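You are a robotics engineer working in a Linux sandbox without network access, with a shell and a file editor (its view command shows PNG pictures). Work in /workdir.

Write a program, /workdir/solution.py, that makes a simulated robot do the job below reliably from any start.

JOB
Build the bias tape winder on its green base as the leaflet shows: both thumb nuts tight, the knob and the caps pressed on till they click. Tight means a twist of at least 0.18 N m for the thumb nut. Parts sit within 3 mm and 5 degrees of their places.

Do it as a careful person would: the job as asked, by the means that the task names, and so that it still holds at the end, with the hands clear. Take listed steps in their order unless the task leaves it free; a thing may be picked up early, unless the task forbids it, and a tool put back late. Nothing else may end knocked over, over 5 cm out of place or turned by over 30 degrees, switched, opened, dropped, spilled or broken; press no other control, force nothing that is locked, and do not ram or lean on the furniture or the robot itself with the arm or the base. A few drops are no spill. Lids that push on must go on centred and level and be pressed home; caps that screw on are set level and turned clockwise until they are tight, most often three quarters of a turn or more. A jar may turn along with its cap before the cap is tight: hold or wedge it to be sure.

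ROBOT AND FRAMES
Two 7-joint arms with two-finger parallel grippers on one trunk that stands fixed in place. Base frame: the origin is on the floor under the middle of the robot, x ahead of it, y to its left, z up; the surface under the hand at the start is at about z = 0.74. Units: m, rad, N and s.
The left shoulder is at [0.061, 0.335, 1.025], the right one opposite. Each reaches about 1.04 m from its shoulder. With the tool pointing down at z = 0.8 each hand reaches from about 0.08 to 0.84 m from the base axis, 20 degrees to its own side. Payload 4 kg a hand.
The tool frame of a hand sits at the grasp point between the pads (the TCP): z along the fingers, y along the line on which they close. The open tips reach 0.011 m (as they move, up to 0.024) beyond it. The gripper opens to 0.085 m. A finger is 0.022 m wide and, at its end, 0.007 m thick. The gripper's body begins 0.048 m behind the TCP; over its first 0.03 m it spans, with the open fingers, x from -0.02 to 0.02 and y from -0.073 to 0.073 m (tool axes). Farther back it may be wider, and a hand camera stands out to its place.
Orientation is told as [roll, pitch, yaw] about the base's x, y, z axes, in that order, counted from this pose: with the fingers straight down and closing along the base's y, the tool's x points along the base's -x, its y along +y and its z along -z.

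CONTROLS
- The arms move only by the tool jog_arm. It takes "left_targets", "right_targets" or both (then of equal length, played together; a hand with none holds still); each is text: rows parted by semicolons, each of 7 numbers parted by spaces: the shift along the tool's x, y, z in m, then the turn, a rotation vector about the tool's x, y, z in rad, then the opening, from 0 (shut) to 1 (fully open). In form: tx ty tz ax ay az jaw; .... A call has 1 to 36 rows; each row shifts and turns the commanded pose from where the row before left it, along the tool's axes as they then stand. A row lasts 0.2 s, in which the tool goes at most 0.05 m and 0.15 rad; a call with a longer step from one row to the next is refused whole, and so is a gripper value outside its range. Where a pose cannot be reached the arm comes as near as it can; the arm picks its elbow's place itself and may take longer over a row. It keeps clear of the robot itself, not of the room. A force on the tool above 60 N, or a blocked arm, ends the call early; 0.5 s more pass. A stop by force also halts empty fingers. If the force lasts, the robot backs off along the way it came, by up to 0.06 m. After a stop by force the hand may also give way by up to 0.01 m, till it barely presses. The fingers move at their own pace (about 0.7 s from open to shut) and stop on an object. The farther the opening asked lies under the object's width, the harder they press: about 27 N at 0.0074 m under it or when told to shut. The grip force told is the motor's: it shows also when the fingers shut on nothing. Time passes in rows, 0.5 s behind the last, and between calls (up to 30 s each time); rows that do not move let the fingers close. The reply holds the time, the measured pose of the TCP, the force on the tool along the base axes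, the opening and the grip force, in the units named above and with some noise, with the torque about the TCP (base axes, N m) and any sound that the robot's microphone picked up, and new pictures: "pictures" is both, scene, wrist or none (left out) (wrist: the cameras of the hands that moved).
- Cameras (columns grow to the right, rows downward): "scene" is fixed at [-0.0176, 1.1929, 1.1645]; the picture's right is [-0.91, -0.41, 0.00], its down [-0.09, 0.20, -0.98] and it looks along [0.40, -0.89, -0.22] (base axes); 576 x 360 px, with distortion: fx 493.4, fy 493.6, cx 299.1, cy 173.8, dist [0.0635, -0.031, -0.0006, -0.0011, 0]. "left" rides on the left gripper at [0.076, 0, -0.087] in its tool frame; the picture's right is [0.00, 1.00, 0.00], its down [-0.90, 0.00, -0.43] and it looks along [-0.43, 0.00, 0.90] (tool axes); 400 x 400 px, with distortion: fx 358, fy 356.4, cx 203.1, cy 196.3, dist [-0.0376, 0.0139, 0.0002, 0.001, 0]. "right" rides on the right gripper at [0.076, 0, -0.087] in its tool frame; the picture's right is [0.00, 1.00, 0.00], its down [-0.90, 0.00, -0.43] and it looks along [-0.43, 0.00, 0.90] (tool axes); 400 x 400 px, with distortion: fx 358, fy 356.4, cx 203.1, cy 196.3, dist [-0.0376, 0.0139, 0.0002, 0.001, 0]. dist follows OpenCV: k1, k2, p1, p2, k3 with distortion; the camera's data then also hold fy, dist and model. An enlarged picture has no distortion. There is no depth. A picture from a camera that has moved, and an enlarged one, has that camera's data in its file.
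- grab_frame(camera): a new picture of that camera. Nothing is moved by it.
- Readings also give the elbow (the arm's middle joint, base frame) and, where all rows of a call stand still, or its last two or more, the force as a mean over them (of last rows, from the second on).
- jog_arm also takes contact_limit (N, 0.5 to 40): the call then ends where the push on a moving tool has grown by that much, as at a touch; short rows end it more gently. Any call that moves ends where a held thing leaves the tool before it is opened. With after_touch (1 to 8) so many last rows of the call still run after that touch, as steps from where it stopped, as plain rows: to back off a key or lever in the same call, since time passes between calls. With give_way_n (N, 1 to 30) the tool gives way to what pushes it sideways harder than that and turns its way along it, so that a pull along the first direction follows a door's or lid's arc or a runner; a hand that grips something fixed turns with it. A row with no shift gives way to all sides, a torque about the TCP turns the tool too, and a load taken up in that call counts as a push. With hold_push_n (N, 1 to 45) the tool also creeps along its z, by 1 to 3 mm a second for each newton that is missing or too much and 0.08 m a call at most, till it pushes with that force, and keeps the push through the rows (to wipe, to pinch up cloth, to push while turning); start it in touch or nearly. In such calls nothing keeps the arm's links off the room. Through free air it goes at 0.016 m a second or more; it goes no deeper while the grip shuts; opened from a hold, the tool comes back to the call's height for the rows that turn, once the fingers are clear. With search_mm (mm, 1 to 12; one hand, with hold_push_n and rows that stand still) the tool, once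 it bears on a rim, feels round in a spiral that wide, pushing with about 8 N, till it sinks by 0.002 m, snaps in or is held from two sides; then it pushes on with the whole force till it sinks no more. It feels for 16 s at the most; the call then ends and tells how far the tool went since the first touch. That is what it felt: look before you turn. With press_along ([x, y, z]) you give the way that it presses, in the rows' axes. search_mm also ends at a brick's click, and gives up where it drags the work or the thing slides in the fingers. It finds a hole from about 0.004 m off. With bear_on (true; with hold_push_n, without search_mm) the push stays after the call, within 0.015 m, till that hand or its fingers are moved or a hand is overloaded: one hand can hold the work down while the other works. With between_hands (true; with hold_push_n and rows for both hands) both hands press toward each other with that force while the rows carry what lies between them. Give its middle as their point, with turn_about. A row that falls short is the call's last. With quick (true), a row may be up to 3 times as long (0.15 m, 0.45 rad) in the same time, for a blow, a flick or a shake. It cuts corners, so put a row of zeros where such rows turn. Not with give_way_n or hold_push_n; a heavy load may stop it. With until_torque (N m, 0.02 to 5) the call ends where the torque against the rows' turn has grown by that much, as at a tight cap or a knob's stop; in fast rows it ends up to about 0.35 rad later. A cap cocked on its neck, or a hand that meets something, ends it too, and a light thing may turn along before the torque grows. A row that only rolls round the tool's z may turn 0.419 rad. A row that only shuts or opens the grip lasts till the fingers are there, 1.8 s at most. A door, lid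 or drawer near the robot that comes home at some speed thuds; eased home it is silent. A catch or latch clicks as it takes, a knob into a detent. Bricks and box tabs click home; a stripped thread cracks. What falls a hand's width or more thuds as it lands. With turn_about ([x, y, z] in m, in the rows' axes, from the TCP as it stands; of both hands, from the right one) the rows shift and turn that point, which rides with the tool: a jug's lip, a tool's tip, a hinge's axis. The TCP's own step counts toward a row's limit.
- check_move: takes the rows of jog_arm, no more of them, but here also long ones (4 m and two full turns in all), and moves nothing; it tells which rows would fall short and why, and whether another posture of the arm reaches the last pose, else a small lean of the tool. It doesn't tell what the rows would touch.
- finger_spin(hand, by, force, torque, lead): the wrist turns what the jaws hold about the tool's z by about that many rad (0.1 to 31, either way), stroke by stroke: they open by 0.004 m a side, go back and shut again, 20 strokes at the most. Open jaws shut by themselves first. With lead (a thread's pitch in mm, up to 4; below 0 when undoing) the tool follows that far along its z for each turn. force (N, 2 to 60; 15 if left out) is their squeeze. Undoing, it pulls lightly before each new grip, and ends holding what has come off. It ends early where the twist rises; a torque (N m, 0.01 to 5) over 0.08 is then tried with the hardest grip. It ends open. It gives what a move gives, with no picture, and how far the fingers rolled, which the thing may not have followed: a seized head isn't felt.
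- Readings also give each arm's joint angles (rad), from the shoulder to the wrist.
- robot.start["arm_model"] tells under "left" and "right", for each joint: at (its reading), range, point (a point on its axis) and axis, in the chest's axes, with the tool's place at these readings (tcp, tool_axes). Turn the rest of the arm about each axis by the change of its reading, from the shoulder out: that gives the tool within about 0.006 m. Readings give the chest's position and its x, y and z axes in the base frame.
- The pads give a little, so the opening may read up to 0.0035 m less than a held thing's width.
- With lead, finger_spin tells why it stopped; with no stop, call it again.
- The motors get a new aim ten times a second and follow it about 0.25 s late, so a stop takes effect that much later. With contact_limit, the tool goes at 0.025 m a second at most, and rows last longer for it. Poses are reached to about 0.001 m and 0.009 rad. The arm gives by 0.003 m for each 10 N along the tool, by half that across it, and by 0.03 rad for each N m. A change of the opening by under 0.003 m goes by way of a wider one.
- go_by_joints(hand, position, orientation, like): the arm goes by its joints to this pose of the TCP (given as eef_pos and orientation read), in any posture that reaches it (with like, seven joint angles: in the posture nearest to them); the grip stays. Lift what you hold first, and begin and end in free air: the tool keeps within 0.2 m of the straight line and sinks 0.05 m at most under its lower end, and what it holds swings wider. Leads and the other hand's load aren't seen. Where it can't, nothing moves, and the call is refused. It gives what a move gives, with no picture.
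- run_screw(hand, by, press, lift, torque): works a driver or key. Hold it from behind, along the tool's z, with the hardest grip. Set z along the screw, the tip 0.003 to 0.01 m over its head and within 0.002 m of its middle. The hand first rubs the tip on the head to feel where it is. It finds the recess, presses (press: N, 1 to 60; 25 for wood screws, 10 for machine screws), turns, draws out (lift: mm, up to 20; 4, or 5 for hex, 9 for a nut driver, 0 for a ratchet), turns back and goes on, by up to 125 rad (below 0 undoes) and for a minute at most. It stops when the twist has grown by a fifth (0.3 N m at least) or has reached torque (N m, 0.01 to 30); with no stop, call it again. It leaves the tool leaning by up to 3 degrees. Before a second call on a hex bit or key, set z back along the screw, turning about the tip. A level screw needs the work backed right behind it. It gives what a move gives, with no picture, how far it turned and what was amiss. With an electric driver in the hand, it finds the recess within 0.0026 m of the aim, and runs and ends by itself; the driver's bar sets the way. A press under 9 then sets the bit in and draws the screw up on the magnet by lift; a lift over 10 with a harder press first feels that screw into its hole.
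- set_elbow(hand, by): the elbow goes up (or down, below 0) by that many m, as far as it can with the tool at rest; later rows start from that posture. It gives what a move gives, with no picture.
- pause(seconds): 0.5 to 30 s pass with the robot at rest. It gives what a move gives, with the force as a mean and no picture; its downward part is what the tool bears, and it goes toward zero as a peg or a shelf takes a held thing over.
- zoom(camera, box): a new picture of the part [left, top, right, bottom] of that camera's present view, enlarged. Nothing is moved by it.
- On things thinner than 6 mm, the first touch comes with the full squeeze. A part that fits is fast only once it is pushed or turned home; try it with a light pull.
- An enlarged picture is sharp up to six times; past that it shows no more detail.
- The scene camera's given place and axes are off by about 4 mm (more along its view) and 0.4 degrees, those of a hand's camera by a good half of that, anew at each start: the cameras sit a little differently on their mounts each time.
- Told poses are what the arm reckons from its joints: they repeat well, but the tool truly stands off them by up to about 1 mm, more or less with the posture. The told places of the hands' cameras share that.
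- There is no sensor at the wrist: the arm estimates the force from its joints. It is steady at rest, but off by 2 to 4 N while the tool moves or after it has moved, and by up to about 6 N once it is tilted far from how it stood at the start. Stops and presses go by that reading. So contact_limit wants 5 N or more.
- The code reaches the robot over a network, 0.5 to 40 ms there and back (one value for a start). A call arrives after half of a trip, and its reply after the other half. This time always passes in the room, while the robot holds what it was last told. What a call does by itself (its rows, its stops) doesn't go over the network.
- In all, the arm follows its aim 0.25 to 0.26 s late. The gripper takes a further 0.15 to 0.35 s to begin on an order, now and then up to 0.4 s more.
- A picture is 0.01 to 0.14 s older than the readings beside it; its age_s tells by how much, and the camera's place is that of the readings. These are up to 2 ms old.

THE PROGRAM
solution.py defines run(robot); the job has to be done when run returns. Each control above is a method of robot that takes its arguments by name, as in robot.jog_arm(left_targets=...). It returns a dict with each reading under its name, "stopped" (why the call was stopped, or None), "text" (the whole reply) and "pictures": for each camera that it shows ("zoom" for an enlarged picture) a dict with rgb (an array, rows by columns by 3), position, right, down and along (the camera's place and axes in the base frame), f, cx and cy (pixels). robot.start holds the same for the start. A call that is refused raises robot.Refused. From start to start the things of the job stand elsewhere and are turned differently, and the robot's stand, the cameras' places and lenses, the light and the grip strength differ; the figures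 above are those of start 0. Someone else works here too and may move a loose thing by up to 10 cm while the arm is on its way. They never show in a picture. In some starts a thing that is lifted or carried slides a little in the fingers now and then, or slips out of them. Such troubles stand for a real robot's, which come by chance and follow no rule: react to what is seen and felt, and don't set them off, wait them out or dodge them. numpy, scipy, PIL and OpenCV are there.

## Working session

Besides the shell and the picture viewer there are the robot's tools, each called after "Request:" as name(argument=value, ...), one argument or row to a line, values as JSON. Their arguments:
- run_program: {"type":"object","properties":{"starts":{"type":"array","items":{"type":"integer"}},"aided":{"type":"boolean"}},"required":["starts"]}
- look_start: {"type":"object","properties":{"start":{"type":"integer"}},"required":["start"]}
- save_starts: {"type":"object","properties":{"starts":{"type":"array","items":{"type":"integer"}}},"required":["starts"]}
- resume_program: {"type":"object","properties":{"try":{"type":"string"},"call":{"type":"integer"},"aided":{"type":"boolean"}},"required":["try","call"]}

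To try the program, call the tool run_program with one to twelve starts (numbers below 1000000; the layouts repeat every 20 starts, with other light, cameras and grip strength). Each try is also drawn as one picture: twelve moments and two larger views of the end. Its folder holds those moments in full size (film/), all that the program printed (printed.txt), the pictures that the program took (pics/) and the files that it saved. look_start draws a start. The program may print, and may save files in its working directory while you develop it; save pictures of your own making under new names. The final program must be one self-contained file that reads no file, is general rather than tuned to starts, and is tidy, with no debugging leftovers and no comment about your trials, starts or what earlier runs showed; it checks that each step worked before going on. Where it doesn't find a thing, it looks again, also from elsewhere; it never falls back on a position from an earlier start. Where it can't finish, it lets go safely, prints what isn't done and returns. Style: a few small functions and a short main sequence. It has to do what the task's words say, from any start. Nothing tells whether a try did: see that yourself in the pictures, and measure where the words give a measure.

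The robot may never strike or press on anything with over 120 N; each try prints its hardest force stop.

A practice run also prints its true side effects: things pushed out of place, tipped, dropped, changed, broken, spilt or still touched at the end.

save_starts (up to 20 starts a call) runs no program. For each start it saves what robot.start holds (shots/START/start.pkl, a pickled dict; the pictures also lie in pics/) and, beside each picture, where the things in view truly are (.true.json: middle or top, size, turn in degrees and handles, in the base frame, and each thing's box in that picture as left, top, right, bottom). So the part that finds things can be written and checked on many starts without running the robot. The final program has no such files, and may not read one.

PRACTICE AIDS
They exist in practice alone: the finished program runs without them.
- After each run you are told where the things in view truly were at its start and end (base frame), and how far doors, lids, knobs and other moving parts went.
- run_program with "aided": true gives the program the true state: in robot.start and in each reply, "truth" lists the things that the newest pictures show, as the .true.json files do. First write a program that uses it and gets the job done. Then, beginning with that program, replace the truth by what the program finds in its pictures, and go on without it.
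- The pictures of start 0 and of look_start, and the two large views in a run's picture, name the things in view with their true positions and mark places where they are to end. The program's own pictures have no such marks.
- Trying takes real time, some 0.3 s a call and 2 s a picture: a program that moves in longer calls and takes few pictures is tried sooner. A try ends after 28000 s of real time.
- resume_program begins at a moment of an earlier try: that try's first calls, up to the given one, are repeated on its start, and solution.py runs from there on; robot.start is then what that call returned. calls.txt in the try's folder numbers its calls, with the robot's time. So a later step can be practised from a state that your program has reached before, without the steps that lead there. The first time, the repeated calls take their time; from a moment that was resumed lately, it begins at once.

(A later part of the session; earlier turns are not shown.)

```bash
cd /workdir; ls; wc -l src/*; grep -n -i "thrust collar\|slip\|locate\|sight" runs/041_start192/trace.txt | head -100
```

```text
ba0.py
build.sh
dev.py
e1.py
e2.py
ed.py
ends.py
exp.py
exp_drop.py
exp_stress.py
feat.pkl
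hooks.py
last.sh
leaf.py
lib0.py
m8.pkl
m9.pkl
montage.py
o1.txt
o2.txt
ortho0.py
pics
runs
s178.pkl
shots
show.py
solution.py
src
src_old
src_v2
src_v3
src_v4
src_v5
src_v6
src_v7
src_v8
start0
stats.py
t1.py
t10.py
t11.py
t12.py
t13.py
t14.py
t15.py
t16.py
t17.py
t18.py
t19.py
t2.py
t20.py
t21.py
t22.py
t23.py
t24.py
t25.py
t26.py
t27.py
t28.py
t29.py
t3.py
t30.py
t31.py
t32.py
t33.py
t34.py
t35.py
t36.py
t37.py
t38.py
t39.py
t4.py
t40.py
t41.py
t42.py
t43.py
t44.py
t45.py
t5.py
t50.py
t51.py
t52.py
t53.py
t54.py
t6.py
t7.py
t8.py
t9.py
v
   83 src/p0_head.py
  171 src/p1_shapes.py
  188 src/p2_vision.py
  111 src/p3_parts.py
  200 src/p4_find.py
  204 src/p5_arm.py
  185 src/p6_plan.py
  494 src/p7_task.py
 1636 total
2:  46   80.8 ===== 0 thrust collar real 193
9:  62  141.8 mounted thrust collar [-68.7   0.7   3.2   0.1   0.   60.4]
10:  62  141.8 ===== 1 thrust collar real 252
17:  75  169.5 mounted thrust collar [ 7.  -0.5  1.4  0.  -0.1 90.5]
18:  75  169.5 ===== 2 thrust collar real 283
22:  79  178.8 !! the thrust collar is not where it was; looking for it
23:  93  198.7   locate 20 thrust collar from [399. 275. 745.] at [390. 315. 753.] tilt 67 agr [0.22 0.07 0.23]
24: 108  236.6   locate 24 thrust collar from [472. 298. 745.] at [473. 297. 746.] tilt 0 agr [0.74 0.66 0.81]
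29: 115  258.5 !! a part has slipped out of the left hand; looking for it
30: 129  278.4   locate 28 thrust collar from [494. 252. 745.] at [496. 238. 770.] tilt 89 agr [0.13 0.53 0.17]
31: 144  321.0   locate 32 thrust collar from [521. 120. 750.] at [517. 133. 760.] tilt 0 agr [0.61 0.72 0.67]
32: 156  352.2   locate 35 thrust collar from [516. 134. 804.] at [516. 133. 760.] tilt 0 agr [0.64 0.68 0.73]
33: 168  381.6   locate 38 thrust collar from [457. 245. 745.] at [461. 223. 749.] tilt 88 agr [0.25 0.42 0.45]
34: 183  419.1   locate 42 thrust collar from [717. 224. 745.] at [706. 225. 767.] tilt 13 agr [0.44 0.51 0.41]
35: 195  448.0   locate 45 thrust collar from [547. 226. 804.] at [548. 234. 767.] tilt 75 agr [0.41 0.01 0.19]
36: 207  476.1   locate 48 thrust collar from [570. 119. 750.] at [572. 117. 739.] tilt 90 agr [0.61 0.6  0.85]
37: 222  513.8   locate 52 thrust collar from [470. 236. 750.] at [461. 224. 744.] tilt 96 agr [0.5  0.5  0.48]
38: 234  542.0   locate 55 thrust collar from [467. 226. 750.] at [462. 223. 751.] tilt 89 agr [0.17 0.42 0.43]
39: 246  569.4   locate 58 thrust collar from [529. 205. 750.] at [519. 217. 768.] tilt 90 agr [0.15 0.03 0.43]
40: 261  608.8   locate 62 thrust collar from [519.   9. 804.] at [520.  15. 852.] tilt 90 agr [0.1  0.08 0.53]
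41: 273  639.0   locate 65 thrust collar from [713.  98. 745.] at [704.  97. 767.] tilt 16 agr [0.48 0.46 0.48]
42: 285  671.5   locate 68 thrust collar from [504.   4. 750.] at [517.   7. 760.] tilt 90 agr [0.07 0.05 0.8 ]
43: 300  708.8   locate 72 thrust collar from [524.   2. 804.] at [519.   7. 834.] tilt 96 agr [0.08 0.02 0.18]
44: 312  739.7   locate 75 thrust collar from [515. 132. 804.] at [516. 133. 760.] tilt 0 agr [0.68 0.69 0.7 ]
45: 324  771.4   locate 78 thrust collar from [521. 214. 804.] at [518. 216. 794.] tilt 95 agr [0.07 0.16 0.29]
46: 339  804.7   locate 82 thrust collar from [405. 329. 750.] at [404. 331. 745.] tilt 90 agr [0.34 0.26 0.46]
47: 357  843.7   locate 87 thrust collar from [706. 224. 745.] at [706. 225. 768.] tilt 15 agr [0.39 0.47 0.51]
48: 369  870.7   locate 90 thrust collar from [585. 121. 750.] at [561. 116. 740.] tilt 90 agr [0.   0.   0.79]
49: 381  900.0   locate 93 thrust collar from [578. 407. 750.] at [581. 404. 786.] tilt 84 agr [0.12 0.02 0.02]
50: 396  937.8   locate 97 thrust collar from [405.  95. 750.] at [395. 121. 742.] tilt 80 agr [0.34 0.26 0.27]
51: 408  966.6   locate 100 thrust collar from [504.  16. 750.] at [507.   9. 798.] tilt 90 agr [0.06 0.03 0.57]
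52: 420  996.4   locate 103 thrust collar from [571. 130. 750.] at [570. 113. 757.] tilt 90 agr [0.19 0.1  0.61]
53: 435 1036.8   locate 107 thrust collar from [593. 115. 750.] at [570. 110. 743.] tilt 82 agr [0.51 0.57 0.71]
54: 447 1068.2   locate 110 thrust collar from [563.  96. 750.] at [562. 110. 745.] tilt 90 agr [0.57 0.41 0.7 ]
55: 459 1097.4   locate 113 thrust collar from [533. 247. 750.] at [536. 238. 747.] tilt 90 agr [0.22 0.51 0.18]
56: 474 1134.0   locate 117 thrust collar from [705.  99. 745.] at [703.  96. 768.] tilt 14 agr [0.43 0.43 0.46]
57: 486 1165.8   locate 120 thrust collar from [577. 237. 750.] at [569. 222. 768.] tilt 98 agr [0.4  0.23 0.23]
58: 498 1195.0   locate 123 thrust collar from [530. 335. 750.] at [562. 307. 743.] tilt 66 agr [0.33 0.16 0.24]
59: 516 1232.1   locate 128 thrust collar from [595. 266. 750.] at [598. 276. 699.] tilt 77 agr [0.15 0.   0.  ]
60: 530 1262.4   locate 131 thrust collar from [562. -92. 750.] at [561. -93. 750.] tilt 89 agr [0.46 0.42 0.47]
61: 544 1294.6   locate 134 thrust collar from [555. 184. 804.] at [547. 201. 838.] tilt 73 agr [0.1  0.61 0.09]
62: 561 1335.5   locate 138 thrust collar from [ 537. -106.  750.] at [555. -97. 747.] tilt 93 agr [0.4  0.52 0.14]
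63: 573 1365.2   locate 141 thrust collar from [ 701. -235.  750.] at [ 721. -234.  737.] tilt 90 agr [0.4  0.49 0.62]
64: 585 1392.5   locate 144 thrust collar from [473. -41. 804.] at [460. -41. 753.] tilt 82 agr [0.76 0.01 0.14]
65: 600 1426.1   locate 148 thrust collar from [ 550. -231.  750.] at [ 553. -208.  758.] tilt 90 agr [0.22 0.22 0.28]
66: 612 1451.3   locate 151 thrust collar from [529. -75. 750.] at [522. -83. 779.] tilt 79 agr [0.15 0.04 0.1 ]
67: 624 1478.7   locate 154 thrust collar from [512. -80. 804.] at [520. -75. 797.] tilt 90 agr [0.07 0.36 0.07]
68: 639 1511.0   locate 158 thrust collar from [ 556. -233.  750.] at [ 553. -208.  764.] tilt 91 agr [0.32 0.24 0.3 ]
69: 651 1543.6   locate 161 thrust collar from [ 841. -240.  750.] at [ 822. -241.  784.] tilt 78 agr [0.05 0.08 0.04]
70: 666 1577.1   locate 165 thrust collar from [ 701. -391.  750.] at [ 695. -408.  750.] tilt 90 agr [0.3  0.56 0.08]
71: 678 1603.8   locate 168 thrust collar from [ 410. -391.  750.] at [ 417. -408.  800.] tilt 90 agr [0.14 0.45 0.09]
72: 693 1634.2   locate 172 thrust collar from [ 549. -391.  750.] at [ 537. -359.  756.] tilt 76 agr [0.37 0.14 0.22]
73: 705 1660.0   locate 175 thrust collar from [ 549. -195.  750.] at [ 554. -193.  737.] tilt 82 agr [0.45 0.32 0.53]
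77: 709 1684.6 !! the thrust collar is not where it was; looking for it
78: 723 1709.0   locate 179 thrust collar from [ 554. -193.  737.] at [ 553. -194.  751.] tilt 78 agr [0.24 0.17 0.4 ]
79: 738 1739.5   locate 183 thrust collar from [513. -72. 750.] at [510. -83. 798.] tilt 73 agr [0.08 0.38 0.53]
80: 750 1768.7   locate 186 thrust collar from [ 553. -102.  804.] at [569. -86. 791.] tilt 93 agr [0.55 0.21 0.04]
81: 762 1797.9   locate 189 thrust collar from [548. -96. 750.] at [561. -93. 748.] tilt 85 agr [0.45 0.36 0.58]
82: 777 1829.9   locate 193 thrust collar from [ 540. -106.  750.] at [561. -87. 748.] tilt 83 agr [0.59 0.41 0.57]
83: 789 1859.4   locate 196 thrust collar from [ 540. -106.  804.] at [561. -93. 748.] tilt 84 agr [0.48 0.36 0.58]
84: 801 1888.5   locate 199 thrust collar from [ 699. -232.  750.] at [ 715. -237.  738.] tilt 90 agr [0.41 0.52 0.5 ]
85: 816 1922.7   locate 203 thrust collar from [ 407. -396.  750.] at [ 397. -412.  742.] tilt 82 agr [0.17 0.12 0.5 ]
86: 828 1949.5   locate 206 thrust collar from [ 700. -393.  750.] at [ 689. -408.  745.] tilt 90 agr [0.2  0.57 0.18]
87: 840 1977.6   locate 209 thrust collar from [ 543. -343.  750.] at [ 553. -339.  774.] tilt 74 agr [0.35 0.2  0.23]
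88: 855 2007.9   locate 213 thrust collar from [ 551. -233.  750.] at [ 553. -209.  764.] tilt 98 agr [0.34 0.11 0.42]
89: 867 2034.7   locate 216 thrust collar from [530. -75. 750.] at [519. -80. 808.] tilt 71 agr [0.06 0.26 0.14]
90: 879 2062.7   locate 219 thrust collar from [508. -81. 804.] at [530. -88. 788.] tilt 76 agr [0.07 0.46 0.3 ]
91: 894 2094.0   locate 223 thrust collar from [ 556. -237.  750.] at [ 561. -235.  737.] tilt 90 agr [0.25 0.62 0.58]
92: 909 2127.9   locate 227 thrust collar from [ 550. -391.  750.] at [ 543. -369.  758.] tilt 75 agr [0.28 0.18 0.15]
93: 921 2156.2   locate 230 thrust collar from [ 548. -195.  750.] at [ 550. -200.  748.] tilt 87 agr [0.48 0.22 0.22]
94: 933 2185.5   locate 233 thrust collar from [ 563. -360.  750.] at [ 541. -348.  756.] tilt 87 agr [0.19 0.31 0.24]
95: 948 2218.6   locate 237 thrust collar from [ 559. -392.  750.] at [ 557. -369.  756.] tilt 70 agr [0.3  0.39 0.15]
96: 960 2247.5   locate 240 thrust collar from [ 554. -399.  750.] at [ 571. -433.  747.] tilt 86 agr [0.72 0.08 0.23]
97: 972 2278.3   locate 243 thrust collar from [ 847. -391.  750.] at [ 850. -408.  741.] tilt 93 agr [0.19 0.57 0.04]
98: 989 2324.1   locate 247 thrust collar from [514.   8. 804.] at [509.  12. 815.] tilt 90 agr [0.05 0.01 0.55]
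99:1001 2354.1   locate 250 thrust collar from [571.  86. 750.] at [571.  89. 715.] tilt 90 agr [0.01 0.07 0.74]
100:1013 2383.1   locate 253 thrust collar from [406.  95. 750.] at [406. 116. 742.] tilt 72 agr [0.26 0.34 0.21]
101:1028 2422.1   locate 257 thrust collar from [589. 110. 750.] at [570. 117. 747.] tilt 90 agr [0.31 0.5  0.58]
102:1040 2451.6   locate 260 thrust collar from [566. 102. 750.] at [578. 120. 750.] tilt 0 agr [0.28 0.33 0.35]
103:1052 2480.7   locate 263 thrust collar from [528.   9. 804.] at [531.  22. 823.] tilt 90 agr [0.02 0.04 0.58]
104:1067 2515.3   locate 267 thrust collar from [556. 183. 804.] at [567. 179. 781.] tilt 86 agr [0.02 0.1  0.48]
105:1081 2546.7   locate 270 thrust collar from [562. -90. 750.] at [562. -92. 748.] tilt 85 agr [0.55 0.39 0.56]
106:1095 2578.7   locate 273 thrust collar from [534. 223. 750.] at [517. 209. 726.] tilt 30 agr [0. 0. 0.]
107:1110 2619.1   locate 277 thrust collar from [713. 100. 745.] at [703.  97. 767.] tilt 13 agr [0.46 0.43 0.5 ]
108:1122 2649.5   locate 280 thrust collar from [570.  82. 750.] at [570. 103. 782.] tilt 88 agr [0.09 0.26 0.61]
109:1134 2681.3   locate 283 thrust collar from [569. 110. 804.] at [569. 115. 771.] tilt 90 agr [0.21 0.18 0.53]
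110:1149 2720.0   locate 287 thrust collar from [587. 335. 750.] at [581. 326. 737.] tilt 84 agr [0.34 0.   0.23]
111:1161 2746.6   locate 290 thrust collar from [541. 242. 750.] at [533. 237. 769.] tilt 91 agr [0.09 0.52 0.19]
112:1173 2775.8   locate 293 thrust collar from [516. 133. 804.] at [516. 133. 761.] tilt 0 agr [0.68 0.71 0.74]
113:1188 2806.3   locate 297 thrust collar from [705.  99. 745.] at [703.  97. 767.] tilt 13 agr [0.46 0.43 0.48]
114:1200 2833.8   locate 300 thrust collar from [531. 329. 750.] at [563. 313. 739.] tilt 49 agr [0.44 0.33 0.47]
115:1212 2859.2   locate 303 thrust collar from [568. 197. 750.] at [561. 217. 747.] tilt 90 agr [0.38 0.31 0.57]
116:1227 2892.3   locate 307 thrust collar from [715. 225. 745.] at [706. 226. 767.] tilt 13 agr [0.4  0.48 0.49]
117:1239 2918.2   locate 310 thrust collar from [569. 134. 804.] at [572. 116. 741.] tilt 90 agr [0.51 0.52 0.77]
118:1251 2945.2   locate 313 thrust collar from [570. 121. 750.] at [572. 118. 739.] tilt 90 agr [0.62 0.46 0.84]
119:1266 2976.8   locate 317 thrust collar from [578. 125. 750.] at [572. 116. 752.] tilt 90 agr [0.18 0.31 0.65]
120:1278 3003.2   locate 320 thrust collar from [552. 141. 804.] at [555. 131. 812.] tilt 86 agr [0.15 0.03 0.51]
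121:1290 3031.2   locate 323 thrust collar from [467. 236. 750.] at [461. 223. 750.] tilt 86 agr [0.24 0.43 0.42]
122:1305 3062.7   locate 327 thrust collar from [706. 224. 745.] at [706. 225. 767.] tilt 17 agr [0.46 0.49 0.39]
123:1320 3092.4   locate 331 thrust collar from [404. 333. 750.] at [393. 334. 748.] tilt 34 agr [0.4  0.31 0.55]
```

```bash
cd /workdir; cat src/p4*.py; cat src/p7*.py
```

```text
# ---------------------------------------------------------------- finding things in pictures

TABLE_TOP = (-0.448, -0.197), (0.464, 0.42)  # two corners, in the axes of the base that is screwed to it


def unexplained(view, kit, things):
    """The mask of the pixels that show the table top, or something on it that is none of the things."""
    pixels = np.dstack(np.meshgrid(*map(np.arange, view.rgb.shape[1::-1])))
    area = cv2.inRange(apply(inv(kit), view.on_level(pixels, TABLE_Z))[..., :2], *TABLE_TOP) // 255
    for thing in things:
        for loft in thing.kind.shape.lofts if thing.kind is not FURNITURE else ():
            outline = cv2.convexHull(view.pixels(apply(thing.place, loft.rings.reshape(-1, 3))).astype(np.int32))
            cv2.polylines(cv2.fillConvexPoly(area, outline, 0), [outline], True, 0, 3)
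    return area


def tinted(view, kind, area=1):
    """For each tint of the kind, the mask of the pixels in the area that have it."""
    return [cv2.morphologyEx(cv2.inRange(view.tints, low, high) * area, cv2.MORPH_OPEN, np.ones((3, 3)))
            for low, high in kind.tints]


def tinted_share(view, part):
    """How much of the part has the tint of its kind in the view (0 to 1)."""
    body = apply(part.place, part.kind.shape.body)
    columns, rows = np.rint(view.pixels(body[view.sees(body)])).astype(int).T
    return np.any(tinted(view, part.kind), axis=0)[rows, columns].sum() / max(len(rows), 10)


def stray_edges(view, kit, things):
    """The mask of the edges over the table that belong to none of the things."""
    area = unexplained(view, kit, [thing for thing in things if thing.kind is LEAFLET])
    for thing in things:
        for pixel in view.pixels(view.edges(thing.kind.shape, thing.place)[0]) if thing.kind is not LEAFLET else ():
            cv2.circle(area, np.rint(pixel).astype(int), 4, 0, -1)
    return cv2.morphologyEx(area * (norm(view.grain(0), axis=2) > 60), cv2.MORPH_CLOSE, np.ones((7, 7)))


def patches(view, masks, z):
    """The outlines of the patches in the masks, on the level z."""
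    return [view.on_level(outline[:, 0], z) for mask in masks
            for outline in cv2.findContours(mask, cv2.RETR_EXTERNAL, cv2.CHAIN_APPROX_NONE)[0] if len(outline) > 25]


def spins(kind, place):
    """The pose turned about the thing's middle, in fine steps till it looks the same again."""
    period = TURN / kind.symmetry if kind.symmetry else 0
    count = int(period * kind.shape.size[0] / (10 * MM))
    middle = pose(*kind.shape.middle)
    yaws = np.arange(-count, count + 1) * period / (2 * count + 1)
    return [place @ middle @ pose(yaw=yaw) @ inv(middle) for yaw in yaws]


def lying(kind, middle, tilt):
    """The poses of a part with its middle at a point, at one tilt and turned every way."""
    count = 37 if kind.symmetry or tilt % 180 else 1
    yaws = np.arange(count) * TURN / count
    return [pose(*middle, np.radians(tilt), 0, yaw) @ pose(*-kind.shape.middle) for yaw in yaws]


def propped(place, reach):
    """The poses near this one in which a long thing may rest on others."""
    return [raised(place @ pose(pitch=slope * 5 * reach, yaw=flip), up * reach)
            for slope in range(-2, 3) for flip in (0, np.pi) for up in range(-1, 3)]


def set_on(shape, place, level=TABLE_Z):
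    """The pose raised or lowered till the shape rests on the level."""
    return raised(place, level - apply(place, shape.corners)[:, 2].min())


def guesses_from(patch, kind, level, topples):
    """The poses in which a thing of this kind could make the patch. A long thing may show one end only."""
    shape = kind.shape
    (x, y), sides, angle = cv2.minAreaRect(patch[:, :2].astype(np.float32))
    narrowest = shape.size.min() if topples else shape.size[1]
    if not (0.4 * shape.size[0] < max(sides) < 2.2 * shape.radius + 0.012 and 0.55 * narrowest < min(sides)):
        return []
    from_middle = pose(*-shape.middle[:2])
    if shape.radius < 0.1:
        toppled = [set_on(shape, place, level) for tilt in topples for place in lying(kind, (x, y, 0), tilt)]
        return spins(kind, pose(x, y, level) @ from_middle) + toppled
    yaw, slack = np.radians(angle + 90 * (sides[1] > sides[0])), (shape.size[0] - max(sides)) / 2
    return [pose(x, y, level, yaw=yaw + flip + twist) @ pose(end * slack) @ from_middle
            for flip in (0, np.pi) for end in (-1, 1) for twist in (-0.02, 0, 0.02)]


def in_phase(view, part, place):
    """A gear's new pose, turned by whole teeth till its square hub fits the view or, in doubt, its old pose."""
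    kind = part.kind
    if kind.teeth <= kind.symmetry:
        return place

    def score(phase):
        unturned = abs(wrapped(yaw_of(inv(part.place) @ phase), TURN / kind.symmetry)) < np.pi / kind.teeth
        return view.support(SHAPES["square hub"], phase, tolerance=0.4 * MM)[0] + 4 * unturned

    most = kind.teeth // kind.symmetry // 2
    return max((place @ pose(yaw=tooth * TURN / kind.teeth) for tooth in range(-most, most + 1)), key=score)


def spot(view, kind, masks, level=TABLE_Z, topples=()):
    """Where the masks may cover a thing of this kind: pairs of agreement and pose."""
    for patch in patches(view, masks, level + kind.shape.body[:, 2].mean()):
        guesses = guesses_from(patch, kind, level, topples)
        if guesses:
            place = fit([view], kind.shape, search(view, kind.shape, guesses, 10 * MM, 1.1 * MM), spans=(1.2, 0.7))
            yield view.agreement(kind.shape, place), place


def locate(views, part):
    """The pose of a part, however it lies, from close pictures taken from several sides."""
    kind, shape, found = part.kind, part.kind.shape, []
    middle = pose(*shape.middle)
    for tilt in (0, *kind.topples):
        place = part.place
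        for reach in (25 * MM, 8 * MM):
            guesses = lying(kind, apply(place, shape.middle), tilt) if shape.radius < 0.1 else propped(place, reach)
            place = triangulate(views, shape, guesses, reach)
        found.append((1.1, fit(views, shape, place, ON_ANY_LEVEL)))
        for step in (8, 6, 5, 4, 3, 2):
            turns = np.r_[np.zeros((1, 3)), np.eye(3), -np.eye(3)] * step * MM / shape.radius
            guesses = [place @ nudged(middle, turn=turn) @ inv(middle) for turn in turns]
            place = triangulate(views, shape, guesses, 8 * MM)
        if kind.reversible and place[2, 2] < 0:
            place = place @ middle @ pose(roll=np.pi) @ inv(middle)
        found.append((1, fit(views, shape, place, ANYHOW, FROM_AFAR)))
    return max(found, key=lambda pair: pair[0] * sum(view.support(shape, pair[1])[0] for view in views))[1]


def missing(kind, things):
    return sum(seat.kind is kind for seat in SEATS) - sum(thing.kind is kind for thing in things)


def clashes(part, things):
    """Whether the part would share its room with one of the things."""
    body = apply(part.place, part.kind.shape.body)
    return any(thing.kind.shape.holds(apply(inv(thing.place), body)).mean() > 0.15 for thing in things)


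def fallen(kind, place, things):
    """The pose in which a part would end if it sank straight down, onto one of the things or the table."""
    lowest = set_on(kind.shape, place)
    for height in np.arange(0.11, 0, -0.004):
        if clashes(Thing(kind, raised(lowest, height - 0.008)), things):
            return raised(lowest, height)
    return lowest


def find_parts(views, kind, kit, things):
    """Adds to the things the parts of this kind that stand upright in the views."""
    found = [pair for view in views for pair in spot(view, kind, tinted(view, kind, unexplained(view, kit, things)))]
    for agreement, place in sorted(found, key=lambda pair: -pair[0]):
        twin = any(thing.kind is kind and apart(thing.place, place) < kind.shape.size[0] for thing in things)
        if missing(kind, things) and agreement > 0.28 and not twin:
            things.append(Thing(kind, place))


def sightings(view, kind, things):
    """Where the view may show a missing part, on the table or on top of other things, the likeliest first."""
    kit, alike = things[0].place, [thing for thing in things if thing.kind in (kind, LEAFLET)]
    masks = [tinted(view, kind, unexplained(view, kit, known)) for known in (things, things[1:], alike)]
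    low = spot(view, kind, sum(masks, [stray_edges(view, kit, things)]), TABLE_Z, kind.topples)
    high = [(agreement, place) for agreement, place in spot(view, kind, masks[-1], BASE_Z + 0.04, kind.topples)
            if room(BASE.shape.box, kit, [place[:3, 3]]) < 0.01]
    likely = []
    for agreement, place in sorted([*low, *high], key=lambda pair: -pair[0]):
        if agreement > 0.2 and not clashes(Thing(kind, place), likely):
            likely.append(Thing(kind, place))
    return likely


def front_edge(points, yaw):
    """How well points of an outline make a straight edge with few of them in front, and the pose of its middle."""
    x, y, z = apply(pose(yaw=-yaw), points).T
    depths = np.sort(y)
    scores = np.searchsorted(depths, depths + 5 * MM) - 1.5 * np.arange(len(depths))
    depth = depths[scores.argmax()] + 2.5 * MM
    along = x[np.abs(y - depth) < 12 * MM]
    return scores.max(), pose(yaw=yaw) @ pose((along.min() + along.max()) / 2, depth, z[0])


def find_leaflet(views, kit, things):
    """Adds the leaflet to the things: its foot is the front edge of the large white patches behind the base."""
    white = [patch for view in views
             for patch in patches(view, tinted(view, LEAFLET, unexplained(view, kit, things)), TABLE_Z)
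             if cv2.contourArea(patch[:, :2].astype(np.float32)) > 0.027 ** 2 and patch[:, 0].min() > kit[0, 3] + 0.1]
    if white:
        edges = [front_edge(np.concatenate(white), yaw_of(kit) + yaw) for yaw in np.arange(-0.3, 0.3, 0.005)]
        things.append(Thing(LEAFLET, max(edges, key=lambda pair: pair[0])[1]))


def identify(views, kit, things):
    for kind in BIG_KINDS:
        find_parts(views, kind, kit, things)
    find_leaflet(views, kit, things)
    for kind in SMALL_KINDS:
        find_parts(views, kind, kit, things)


# ---------------------------------------------------------------- looking round

OVERVIEW = [(-0.07, 0.08), (-0.07, 0.33), (0.16, 0.33), (0.14, 0.08)]  # from the base, each arm to its own side
CLEAR = 0.41  # the agreement from which edges alone tell a part
FAINT = 0.28  # and from which they do where something else speaks for it


class Bench:
    """The arms and the things on the table, the base first."""

    def __init__(self, robot):
        self.arms = [Arm(robot, "left"), Arm(robot, "right")]
        self.things = []

    @property
    def kit(self):
        return self.things[0].place

    def loose(self, kind):
        return [thing for thing in self.things if thing.kind is kind and not thing.seat]

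    def mounted(self, kind):
        return next(thing for thing in self.things if thing.kind is kind and thing.seat)

    def arm_near(self, y):
        return self.arms[int(y < 0)]

    def forget_misses(self):
        for arm in self.arms:
            arm.misses.clear()

    def screens(self, part):
        """The things that may stand in front of the part in a picture."""
        return [(thing.kind.shape, thing.place) for thing in self.things
                if thing is not part and thing.kind not in (LEAFLET, FURNITURE)
                and norm(thing.middle - part.middle) < thing.kind.shape.radius + part.kind.shape.radius + 0.03]

    def travel(self, arm, hand, gap=None):
        """Takes a hand to a pose, with the other one out of the way."""
        for other in self.arms:
            if other is not arm and not other.parked:
                other.travel(other.park)
        arm.travel(hand, gap)


def overview(bench, arm, x, y):
    """A picture of the table round a point, from high up."""
    hands = {lean: pose(x, y, TABLE_Z, yaw=arm.side * np.pi / 2) @ pose(roll=lean) @ pose(z=0.25, pitch=0.25)
             for lean in np.arange(-0.5, 0.51, 0.05)}
    bench.travel(arm, arm.easiest(hands), FULL_GAP)
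    return arm.look()


def close_view(bench, part, twist):
    """An enlarged picture of where the part is thought to be, with the wrist turned so far."""
    x, y, _ = part.middle
    arm = bench.arm_near(y)
    bearing = arm.polar(pose(x, y))[1]
    hands = {lean: aloft(pose(x, y, TABLE_Z, 0, lean, bearing + np.pi) @ pose(z=0.16, yaw=twist), TABLE_Z + 0.16)
             for lean in np.arange(-0.2, 0.61, 0.05)}
    bench.travel(arm, arm.easiest(hands), FULL_GAP)
    return arm.look(part.middle, part.kind.shape.radius + 0.03, bench.screens(part))


def find_base(bench):
    for arm in bench.arms:
        arm.unwind(arm.park)
    for x, y in product((0.48, 0.62, 0.36), (0.05, -0.2, 0.25)):
        view = overview(bench, bench.arm_near(y), x, y)
        found = spot(view, BASE, tinted(view, BASE), BASE_Z)
        agreement, place = max(found, key=lambda pair: pair[0], default=(0, None))
        if agreement > 0.35:
            bench.things += [Thing(BASE, place), Thing(FURNITURE, place)]
            return
    raise Trouble("the base is not to be seen")


def survey(bench):
    """Looks over the table with both cameras, checks their mounts against the base and finds the parts."""
    x, y, z = bench.kit[:3, 3]
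    views = []
    for arm in bench.arms:
        high, low = [overview(bench, arm, x + dx, y + dy * arm.side) for dx, dy in OVERVIEW], []
        for yaw in (0, np.pi):
            bench.travel(arm, pose(x, y, z + 0.16, yaw=yaw + 0.25 * arm.side))
            low.append(arm.look())
        arm.mount, arm.kit = fit_mount([high[0], high[-1], *low], BASE.shape, bench.kit)
        for view in high + low:
            view.camera = view.told @ arm.mount
        if min(view.agreement(BASE.shape, arm.kit) for view in low) < 0.3:
            raise Trouble(f"the pictures of the {arm.name} camera do not agree on the base")
        views += high
    left, right = (arm.kit for arm in bench.arms)
    bench.things[0].place = nudged(left, (right - left)[:3, 3] / 2)
    identify(views, bench.kit, bench.things)
    for arm, leaflet in product(bench.arms, bench.loose(LEAFLET)):
        arm.fence = leaflet.cloud[:, 0].min() - 0.015
    for seat in SEATS:
        if missing(seat.kind, bench.things):
            look_for(bench, seat.kind, bench.kit[:2, 3])


def examine(bench, part):
    """Looks from three sides for a part near where it is expected; adds it to the things if it is there."""
    views = [close_view(bench, part, twist) for twist in (-2, 0, 2)]
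    found = Thing(part.kind, locate(views, part))
    agreements = [view.agreement(part.kind.shape, found.place) for view in views]
    enough = FAINT if np.mean([tinted_share(view, found) for view in views]) > 0.75 else CLEAR
    there = np.mean(agreements) > enough and min(agreements) > enough / 2 and not clashes(found, bench.things)
    if there:
        bench.things.append(found)
    return there


def look_for(bench, kind, near):
    """Looks for a missing part, first round a point and then all over the table."""
< truncated lines 317-349 >
...ns that arm."""
    effort = effort_among(bench.things, part)
    (x, y, _), z = part.middle, apply(part.place, part.kind.shape.corners)[:, 2].max() + tip_depth(gap)
    ways = [(arm, pose(x, y, z, yaw=yaw_of(arm.aim) + turn), abs(turn) / 20)
            for arm in bench.arms for turn in np.arange(-6, 6) * TURN / 12]
    arm, hand, _ = min(ways, key=lambda way: effort(way[0], way[1], gap) + way[2])
    if effort(arm, raised(hand, height), gap) > HOPELESS:
        raise Trouble(f"no hand can get at the {part.kind.name}")
    bench.travel(arm, raised(hand, height), gap)
    return arm


# ---------------------------------------------------------------- handling parts

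TOUCH = 9          # N
LIGHT = 1.8        # N: the lightest grip that holds a part
LIFT = 0.05        # clears every loose part, wherever it has been put
CLEARANCE = 0.015
NUDGES = [(0, 0), (0, 0), (1.5, 0), (-1.5, 0), (0, 1.5), (0, -1.5), (3, 0), (-3, 0)]  # mm


def approach(bench, plan):
    """Takes the open hand over the part; tells whether the part lies as the plan has it."""
    part, expected = plan.part, plan.part.place
    try:
        bench.travel(plan.arm, raised(part.place @ plan.grip, LIFT), plan.width + FINGER_ROOM)
    except Trouble as trouble:
        print(f"{trouble}; trying another way")
        plan.arm.misses.append(part.place @ plan.grip)
        return False
    if not inspect(bench, plan.arm, part, 8 * MM, enough=FAINT):
        raise Lost(f"the {part.kind.name} is not where it was")
    return apart(part.place, expected) < 5 * MM and norm(turn_of(inv(expected) @ part.place)) < 0.12


def grip_lightly(arm, width):
    """Shuts the fingers on a frail part, each time from wide open and a little farther, till they just hold it."""
    for squeeze in np.arange(0, 4, 0.33) * MM:
        arm.set_opening(width + FINGER_ROOM)
        arm.set_opening(width - squeeze)
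        if arm.grip_force > LIGHT:
            return


def grasp(plan):
    arm, part = plan.arm, plan.part
    hand = part.place @ plan.grip
    arm.move(raised(hand, LIFT - 5 * MM), hand, step=0.005, rest=1, contact_limit=TOUCH)
    if apart(arm.pose, hand) > 3 * MM:
        raise Lost(f"the fingers met something at the {part.kind.name}")
    if part.kind.frail:
        grip_lightly(arm, plan.width)
    else:
        arm.set_opening(plan.width - 10 * MM)
    if abs(arm.gap - plan.width) > 4 * MM or arm.grip_force < LIGHT:
        raise Lost(f"the fingers missed the {part.kind.name}")
    arm.held = inv(arm.pose) @ part.place
    arm.held[1, 3] = inv(plan.grip)[1, 3]


def carry(bench, plan, place):
    """Takes the held part to a pose, rising as far as the things on the way demand."""
    arm, shape, hand = plan.arm, plan.part.kind.shape, place @ plan.grip
    cloud = np.concatenate([thing.cloud for thing in bench.things if thing is not plan.part])

    def blocked(stage):
        return min(room(shape.box, stage @ arm.held, cloud), room(hand_boxes(arm.gap), stage, cloud)) < CLEARANCE

    way = [raised(arm.aim, LIFT)]
    stages = arm.swing(way[0], at_height(hand, way[0][2, 3]), 0.029, shape.radius)
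    for stage in stages + arm.arc(stages[-1], at_height(hand, way[0][2, 3]), 0.029):
        stage = at_height(stage, way[-1][2, 3])
        while stage[2, 3] < 0.98 and blocked(stage):
            stage = raised(stage, 4 * MM)
        way += [at_height(way[-1], stage[2, 3]), stage]
    if max(map(arm.strain, way)) > 2 or not arm.move(*way, hand, step=0.03, rest=2):
        arm.travel(hand, bulk=shape.radius)


def check_hold(arm, kind):
    """Brings the pose of the part in the hand up to date from a picture."""
    place = arm.pose @ arm.held
    view = arm.look(apply(place, kind.shape.middle), kind.shape.radius + 8 * MM)
    place = search(view, kind.shape, [raised(place, slide) for slide in np.arange(-12, 8, 0.8) * MM], 0.8 * MM)
    place = fit([view], kind.shape, place, IN_HAND, FROM_AFAR, arm.pose)
    if view.agreement(kind.shape, place) < 0.3:
        raise Trouble(f"the {kind.name} does not sit in the fingers as it should")
    arm.held = inv(arm.pose) @ place


def hand_for(arm, kind, goal):
    """The pose of the hand that puts the held part at the goal."""
    if not kind.symmetry:
        goal = goal @ pose(yaw=yaw_of(inv(goal) @ arm.aim @ arm.held))
    return goal @ inv(arm.held)


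def pass_gate(arm, kind, goal, gate, end):
    """Threads the held part over a pin that ends at the height gate over the goal, and on down to the height end."""
    for x, y in NUDGES:
        check_hold(arm, kind)
        hand = hand_for(arm, kind, nudged(goal, apply(pose(yaw=yaw_of(arm.aim)), (x * MM, y * MM, 0))))
        arm.move(raised(hand, gate + 5 * MM), step=0.004, rest=2)
        arm.sink(hand[2, 3] + end, TOUCH)
        if arm.pose[2, 3] - hand[2, 3] < gate - 4 * MM:
            return
        arm.move(raised(arm.aim, 12 * MM), step=0.004, rest=2)
    raise Trouble(f"the {kind.name} does not go on")


def ease_down(arm, z):
    """Where the held part has caught on a shoulder, feels round with it till the hand is down at the height z."""
    for _ in range(3):
        if arm.pose[2, 3] > z + 3 * MM:
            down = -arm.pose[2, :3] * TO_TOOL[:3]
            arm.jog([STILL] * 2, hold_push_n=TOUCH, search_mm=2, press_along=down.tolist())
            arm.lose_aim()


def align_crank(arm, place):
    """Turns the held crank, and the gears with it, to point along the plate as in the leaflet; returns its pose."""
    ahead = yaw_of(inv(arm.kit) @ place)
    if abs(ahead) < 0.025:
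        return place
    way = [place @ pose(yaw=-turn) @ inv(place) @ arm.aim for turn in np.linspace(0, ahead, 12)]
    arm.move(*way, rest=1, contact_limit=TOUCH)
    return place @ pose(yaw=yaw_of(inv(place) @ arm.pose @ arm.held))


def let_go(arm):
    arm.held = None
    arm.set_opening(arm.gap + FINGER_ROOM)
    arm.move(raised(arm.aim, 0.04), step=0.015, rest=2)


def insert(bench, plan, seat):
    """Puts the held part on its pin, and looks how far down it has gone."""
    arm, goal = plan.arm, plan.arm.kit @ plan.goal
    gates = (np.array(seat.gates) - seat.foot) * MM
    carry(bench, plan, raised(goal, gates[0] + CLEARANCE))
    for gate, end in zip(gates, [*gates[1:] + CLEARANCE, plan.drop]):
        pass_gate(arm, seat.kind, goal, gate, end)
    if seat.kind is not NUT:
        ease_down(arm, hand_for(arm, seat.kind, goal)[2, 3] + plan.drop)
    if seat.kind is CRANK:
        goal = align_crank(arm, goal)
    let_go(arm)
    plan.part.place = goal
    heights = np.arange(0, gates[-1], MM)[:30]
    if not inspect(bench, arm, plan.part, 1 * MM, heights, ON_PIN) or not sits(plan.part, goal):
        raise Lost(f"the {seat.kind.name} does not show in its place")


def set_down(bench, plan, place):
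    """Puts the held part down on the table; it has to be looked at anew after that."""
    carry(bench, plan, raised(place, CLEARANCE))
    plan.arm.sink((place @ plan.grip)[2, 3], TOUCH)
    let_go(plan.arm)
    plan.part.place = place


def attempt(bench, plan, seat):
    """Takes a part to its seat, or to a free spot if the seat is None; finds out where it ends if a step fails."""
    arm, part = plan.arm, plan.part
    try:
        if not approach(bench, plan):
            return
        grasp(plan)
        bench.forget_misses()
        try:
            if seat:
                return insert(bench, plan, seat)
            set_down(bench, plan, raised(arm.kit @ plan.goal, plan.drop))
        except Trouble as trouble:
            print(f"{trouble}; putting it back")
            set_down(bench, plan, part.place)
    except Lost as loss:
        print(f"{loss}; looking for it")
        if arm.held is None:
            arm.misses.append(part.place @ plan.grip)
        else:
            part.place = fallen(part.kind, arm.pose @ arm.held, [thing for thing in bench.things if thing is not part])
        let_go(arm)
    find_again(bench, part)


def drag_free(bench, part):
    """Drags a part that no grip can get at a little way toward a free spot, with the shut fingertips on its top."""
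    goals = next(free_spots(bench.things, part, every_way()), None)
    if not goals:
        raise Trouble(f"there is no free spot for the {part.kind.name}")
    arm = reach_over(bench, part, 0.008, 0)
    way = unit(((bench.kit @ goals[0])[:3, 3] - part.middle) * (1, 1, 0)) @ arm.aim[:3, :3]
    arm.sink(TABLE_Z + tip_depth(0), TOUCH)
    arm.jog([np.r_[way * 3 * MM, 0, 0, 0] * TO_TOOL] * 10, hold_push_n=TOUCH, give_way_n=20)
    arm.lose_aim()
    let_go(arm)
    bench.forget_misses()
    find_again(bench, part)


def goal_of(bench, seat):
    """The seat's pose in the base's axes, in step with the part that drives it."""
    if not seat.driver:
        return pose(*np.r_[seat.at, seat.foot] * MM)
    driver = bench.mounted(seat.driver)
    arm = reach_over(bench, driver, 0.02, FULL_GAP)
    place = inv(arm.kit if inspect(bench, arm, driver, 3 * MM) else bench.kit) @ driver.place
    x, y = np.array(seat.at) * MM if seat.at else apply(place, np.r_[CRANK_PIN, 0] * MM)[:2]
    ahead = wrapped(yaw_of(place) - driver.seat.yaw, TURN / driver.kind.symmetry)
    return pose(x, y, seat.foot * MM, yaw=seat.yaw + seat.ratio * ahead)


def sits(part, goal):
    """Whether the part is on its pin and all the way down; a nut only as far as its thread lets it."""
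    error, corners = inv(goal) @ part.place, part.kind.shape.corners
    proud = (apply(error, corners) - corners)[:, 2].max()
    return norm(error[:2, 3]) < 5 * MM and proud < (11 if part.kind is NUT else 5) * MM and tilt_of(error) < 0.1


def mount(bench, seat):
    """Puts a part on the seat and returns it; begins anew where a step fails."""
    for _ in range(12):
        goal, parts = goal_of(bench, seat), bench.loose(seat.kind)
        plans = [plan_to_seat(bench.arms, bench.things, part, seat, goal) for part in parts]
        plan = min(plans, key=lambda plan: plan.cost - 300 * plan.part.place[2, 3]) if all(plans) else None
        part = parts[plans.index(plan)]
        stuck = sum(len(arm.misses) for arm in bench.arms) > 2
        if plan and not stuck:
            attempt(bench, plan, seat)
        elif not stuck and (detour := plan_detour(bench.arms, bench.things, part)):
            attempt(bench, detour, None)
        else:
            drag_free(bench, part)
        for part in bench.loose(seat.kind):
            if sits(part, bench.kit @ goal):
                part.seat = seat
                return part
    raise Trouble(f"the {seat.kind.name} could not be mounted")


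# ---------------------------------------------------------------- fastening

NUT_WIDTH = NUT.handles[0].width * MM
THREAD = 7.8 * MM            # how far a nut goes down its stud
LEAD = 1.25 * MM / TURN      # and how far with each rad
ROLL, STROKE = 0.4, 11       # rad in a row, rows in a stroke
FIRM = 21                    # N: such a grip slips on a nut only once it is tight, and spares the thread
TIGHT = 0.2                  # N m


def grip_firmly(arm):
    """Shuts the fingers on the nut till the grip is firm or as hard as it gets, and returns that opening."""
    for squeeze in (5 * MM, 8.5 * MM, 12 * MM, NUT_WIDTH):
        arm.set_opening(NUT_WIDTH - squeeze)
        if arm.grip_force > FIRM:
            break
    return arm.opening


def stroke(arm, firm, rows, lead):
    """Turns the nut clockwise, and the wrist back with open fingers; tells whether nothing stopped the hand."""
    for arm.opening, row in ((firm, (0, 0, lead * ROLL, 0, 0, ROLL)), (NUT_WIDTH + 8 * MM, (0, 0, 0, 0, 0, -ROLL))):
        if not arm.jog([STILL] + [row] * rows):
            return False
    return True


def feels_tight(arm):
    """Tries the nut with a hard grip; tells whether the twist rose far enough."""
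    text = arm.note(arm.robot.finger_spin(hand=arm.name, by=0.6, force=30, torque=TIGHT))["text"]
    arm.lose_aim()
    return "torque asked for" in text or any(float(twist) >= TIGHT for twist in re.findall(r"about ([\d.]+) N m", text))


def screw_down(arm, nut, seat):
    """Turns the nut down its stud; tells whether it feels tight. Feeling can ease it, so a short stroke comes last."""
    way = np.clip((nut.place - seat)[2, 3] + 1.5 * MM, MM, THREAD)
    hand = nudged(arm.aim, (seat - arm.aim)[:3, 3] + (0, 0, way + 5 * MM + tip_depth(NUT_WIDTH)))
    hand = arm.from_polar(*arm.polar(hand)[:5], STROKE * ROLL / 2)
    arm.move(raised(hand, 0.02), rest=2)
    arm.sink(hand[2, 3], TOUCH)
    firm = grip_firmly(arm)
    return (all(stroke(arm, firm, STROKE, LEAD) for _ in np.arange(0, way, STROKE * ROLL * LEAD))
            and any(feels_tight(arm) for _ in range(3)) and stroke(arm, firm, 5, 0))


def tighten(bench, nut):
    """Turns the nut till it feels tight and is seen to lie on the plate."""
    for _ in range(5):
        arm = reach_over(bench, nut, 0.015, NUT_WIDTH + FINGER_ROOM)
        seat = arm.kit @ goal_of(bench, nut.seat)
        tight = screw_down(arm, nut, seat)
        let_go(arm)
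        nut.place = seat
        if inspect(bench, arm, nut, 1 * MM, np.arange(10) * MM, ON_PIN) and tight and apart(nut.place, seat) < 4 * MM:
            return
    raise Trouble("a thumb nut does not get tight")


def press_home(bench, last):
    """Presses the knob and the caps with shut fingers, the one put on last first, till each has clicked in."""
    parts = [last] + [thing for thing in bench.things if thing.seat and thing.kind in (KNOB, CAP) and thing is not last]
    for force, part in product((20, 30, 40), parts):
        arm = reach_over(bench, part, 0.008, 0)
        above = arm.aim
        arm.move(raised(above, -0.007))
        arm.jog([STILL] * 6, hold_push_n=force)
        arm.lose_aim()
        arm.move(raised(above, 0.025), step=0.015, rest=2)
        if sum(hand.sounds.count("snap") - hand.sounds.count("pop") for hand in bench.arms) >= len(parts):
            return
    raise Trouble(f"the {last.kind.name} did not click in")


# ---------------------------------------------------------------- the job

def withdraw(bench):
    """Lets go of what the hands hold, as low as they can, and takes them out of the way."""
    for arm in bench.arms:
        try:
            if arm.held is not None:
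                arm.sink(TABLE_Z, TOUCH)
                let_go(arm)
            arm.travel(arm.park)
        except (Trouble, Lost, arm.robot.Refused) as trouble:
            print(trouble)


def run(robot):
    bench, done = Bench(robot), 0
    try:
        find_base(bench)
        survey(bench)
        for seat in SEATS:
            part = mount(bench, seat)
            if seat.kind is NUT:
                tighten(bench, part)
            if seat.kind in (KNOB, CAP):
                press_home(bench, part)
            done += 1
        print("the winder is built")
    except (Trouble, robot.Refused) as trouble:
        print(f"giving up: {trouble}")
        print("not done:", ", ".join(seat.kind.name for seat in SEATS[done:]))
    withdraw(bench)
```

```bash
cd /workdir; sed -n 105,155p src/p7_task.py; cat show.py; sed -n 18,36p runs/041_start192/trace.txt; cat runs/041_start192/printed.txt
```

```text
    views = [close_view(bench, part, twist) for twist in (-2, 0, 2)]
    found = Thing(part.kind, locate(views, part))
    agreements = [view.agreement(part.kind.shape, found.place) for view in views]
    enough = FAINT if np.mean([tinted_share(view, found) for view in views]) > 0.75 else CLEAR
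    there = np.mean(agreements) > enough and min(agreements) > enough / 2 and not clashes(found, bench.things)
    if there:
        bench.things.append(found)
    return there


def look_for(bench, kind, near):
    """Looks for a missing part, first round a point and then all over the table."""
    grid = [bench.kit[:2, 3] + step for step in product((-0.11, 0.04, 0.19), (-0.38, -0.22, -0.05, 0.05, 0.22, 0.38))]
    examined = []
    for x, y in [near, *sorted(grid, key=lambda point: norm(point - near))]:
        likely = [part for part in sightings(overview(bench, bench.arm_near(y), x, y), kind, bench.things)
                  if sum(norm(other.middle - part.middle) < 0.015 for other in examined) < 2][:3]
        if any(examine(bench, part) for part in likely):
            return
        examined += likely
    raise Trouble(f"the {kind.name} is not to be found")


def find_again(bench, part):
    bench.things.remove(part)
    if not examine(bench, part):
        look_for(bench, part.kind, part.middle[:2])


def inspect(bench, arm, part, reach, heights=(0,), leeway=ON_LEVEL, enough=CLEAR):
    """Brings the part's pose up to date from a close picture; tells whether the picture shows it."""
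    kind = part.kind
    view = arm.look(part.middle + (0, 0, np.mean(heights)), kind.shape.radius + reach + np.ptp(heights) / 3,
                    bench.screens(part))
    guesses = [raised(spun, height) for height in heights
               for spun in (spins(kind, part.place) if kind.symmetry > 1 and len(heights) == 1 else [part.place])]
    place = in_phase(view, part, fit([view], kind.shape, search(view, kind.shape, guesses, reach), leeway))
    shows = view.agreement(kind.shape, place) > enough
    if shows:
        part.place = place
    return shows


def reach_over(bench, part, height, gap):
    """Takes the handier arm's fingertips to a height over the top of a part, and returns that arm."""
    effort = effort_among(bench.things, part)
    (x, y, _), z = part.middle, apply(part.place, part.kind.shape.corners)[:, 2].max() + tip_depth(gap)
    ways = [(arm, pose(x, y, z, yaw=yaw_of(arm.aim) + turn), abs(turn) / 20)
            for arm in bench.arms for turn in np.arange(-6, 6) * TURN / 12]
    arm, hand, _ = min(ways, key=lambda way: effort(way[0], way[1], gap) + way[2])
    if effort(arm, raised(hand, height), gap) > HOPELESS:
# show.py RUN idx... : pictures with fitted overlay
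from dev import *
run=sys.argv[1]; L=pickle.load(open(f'runs/{run}/log.pkl','rb')); ims=[]
for i in map(int,sys.argv[2:]):
    l=L[i]; v=mkview(l); im=overlay(v,[(SHAPES[n],P) for n,g,P in l['fits'][-1:]],k=1,flip=False); im=cv2.resize(im,(500,500))
    cv2.putText(im,f"{i} {l['tag']}",(5,18),0,0.55,(255,255,255),1); ims.append(im)
while len(ims)%3 and len(ims)>3: ims.append(ims[0]*0)
cv2.imwrite('v/show.png',np.vstack([np.hstack(ims[i:i+3]) for i in range(0,len(ims),3)]))
  75  169.5 ===== 2 thrust collar real 283
  75  169.5   state
  75  169.5   plan left 0.79 leans [0. 0.] drop 30 at [399.2 275.2 740.   -0.   -0.   -1. ] to [60.1  0.   0.   0.   0.  60. ]
  79  178.8   fit 19 inspect l agr 0.02 d [ 0.5  0.1  0.  -0.  -0.   0. ]
  79  178.8 !! the thrust collar is not where it was; looking for it
  93  198.7   locate 20 thrust collar from [399. 275. 745.] at [390. 315. 753.] tilt 67 agr [0.22 0.07 0.23]
 108  236.6   locate 24 thrust collar from [472. 298. 745.] at [473. 297. 746.] tilt 0 agr [0.74 0.66 0.81]
 108  236.6   state
 108  236.6   plan left 0.51 leans [0. 0.] drop 30 at [472.6 297.2 741.1  -0.    0.   -0.1] to [60.1  0.   0.   0.   0.  60. ]
 112  251.6   fit 27 inspect l agr 0.74 d [ 0.4 -0.  -0.  -0.  -0.  -0.1]
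 115  258.5   > jog_arm {} z 848.0 F [-0.1, -0.7, -0.8] T [-0.15, -0.13, -0.15] gap 10.00 0.10 stopped in row 8 (left hand): the held thing left the tool; the commanded pose is now the measured one
 115  258.5 !! a part has slipped out of the left hand; looking for it
 129  278.4   locate 28 thrust collar from [494. 252. 745.] at [496. 238. 770.] tilt 89 agr [0.13 0.53 0.17]
 144  321.0   locate 32 thrust collar from [521. 120. 750.] at [517. 133. 760.] tilt 0 agr [0.61 0.72 0.67]
 156  352.2   locate 35 thrust collar from [516. 134. 804.] at [516. 133. 760.] tilt 0 agr [0.64 0.68 0.73]
 168  381.6   locate 38 thrust collar from [457. 245. 745.] at [461. 223. 749.] tilt 88 agr [0.25 0.42 0.45]
 183  419.1   locate 42 thrust collar from [717. 224. 745.] at [706. 225. 767.] tilt 13 agr [0.44 0.51 0.41]
 195  448.0   locate 45 thrust collar from [547. 226. 804.] at [548. 234. 767.] tilt 75 agr [0.41 0.01 0.19]
 207  476.1   locate 48 thrust collar from [570. 119. 750.] at [572. 117. 739.] tilt 90 agr [0.61 0.6  0.85]
the thrust collar is not where it was; looking for it
a part has slipped out of the left hand; looking for it
the thrust collar is not where it was; looking for it
giving up: the thrust collar is not to be found
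not done: thrust collar, large gear, idler gear, small gear, bridge pillar, bridge pillar, bridge plate, thumb nut, thumb nut, guide roller, crank arm, lower reel flange, knob, reel core, upper reel flange, cap, cap
```

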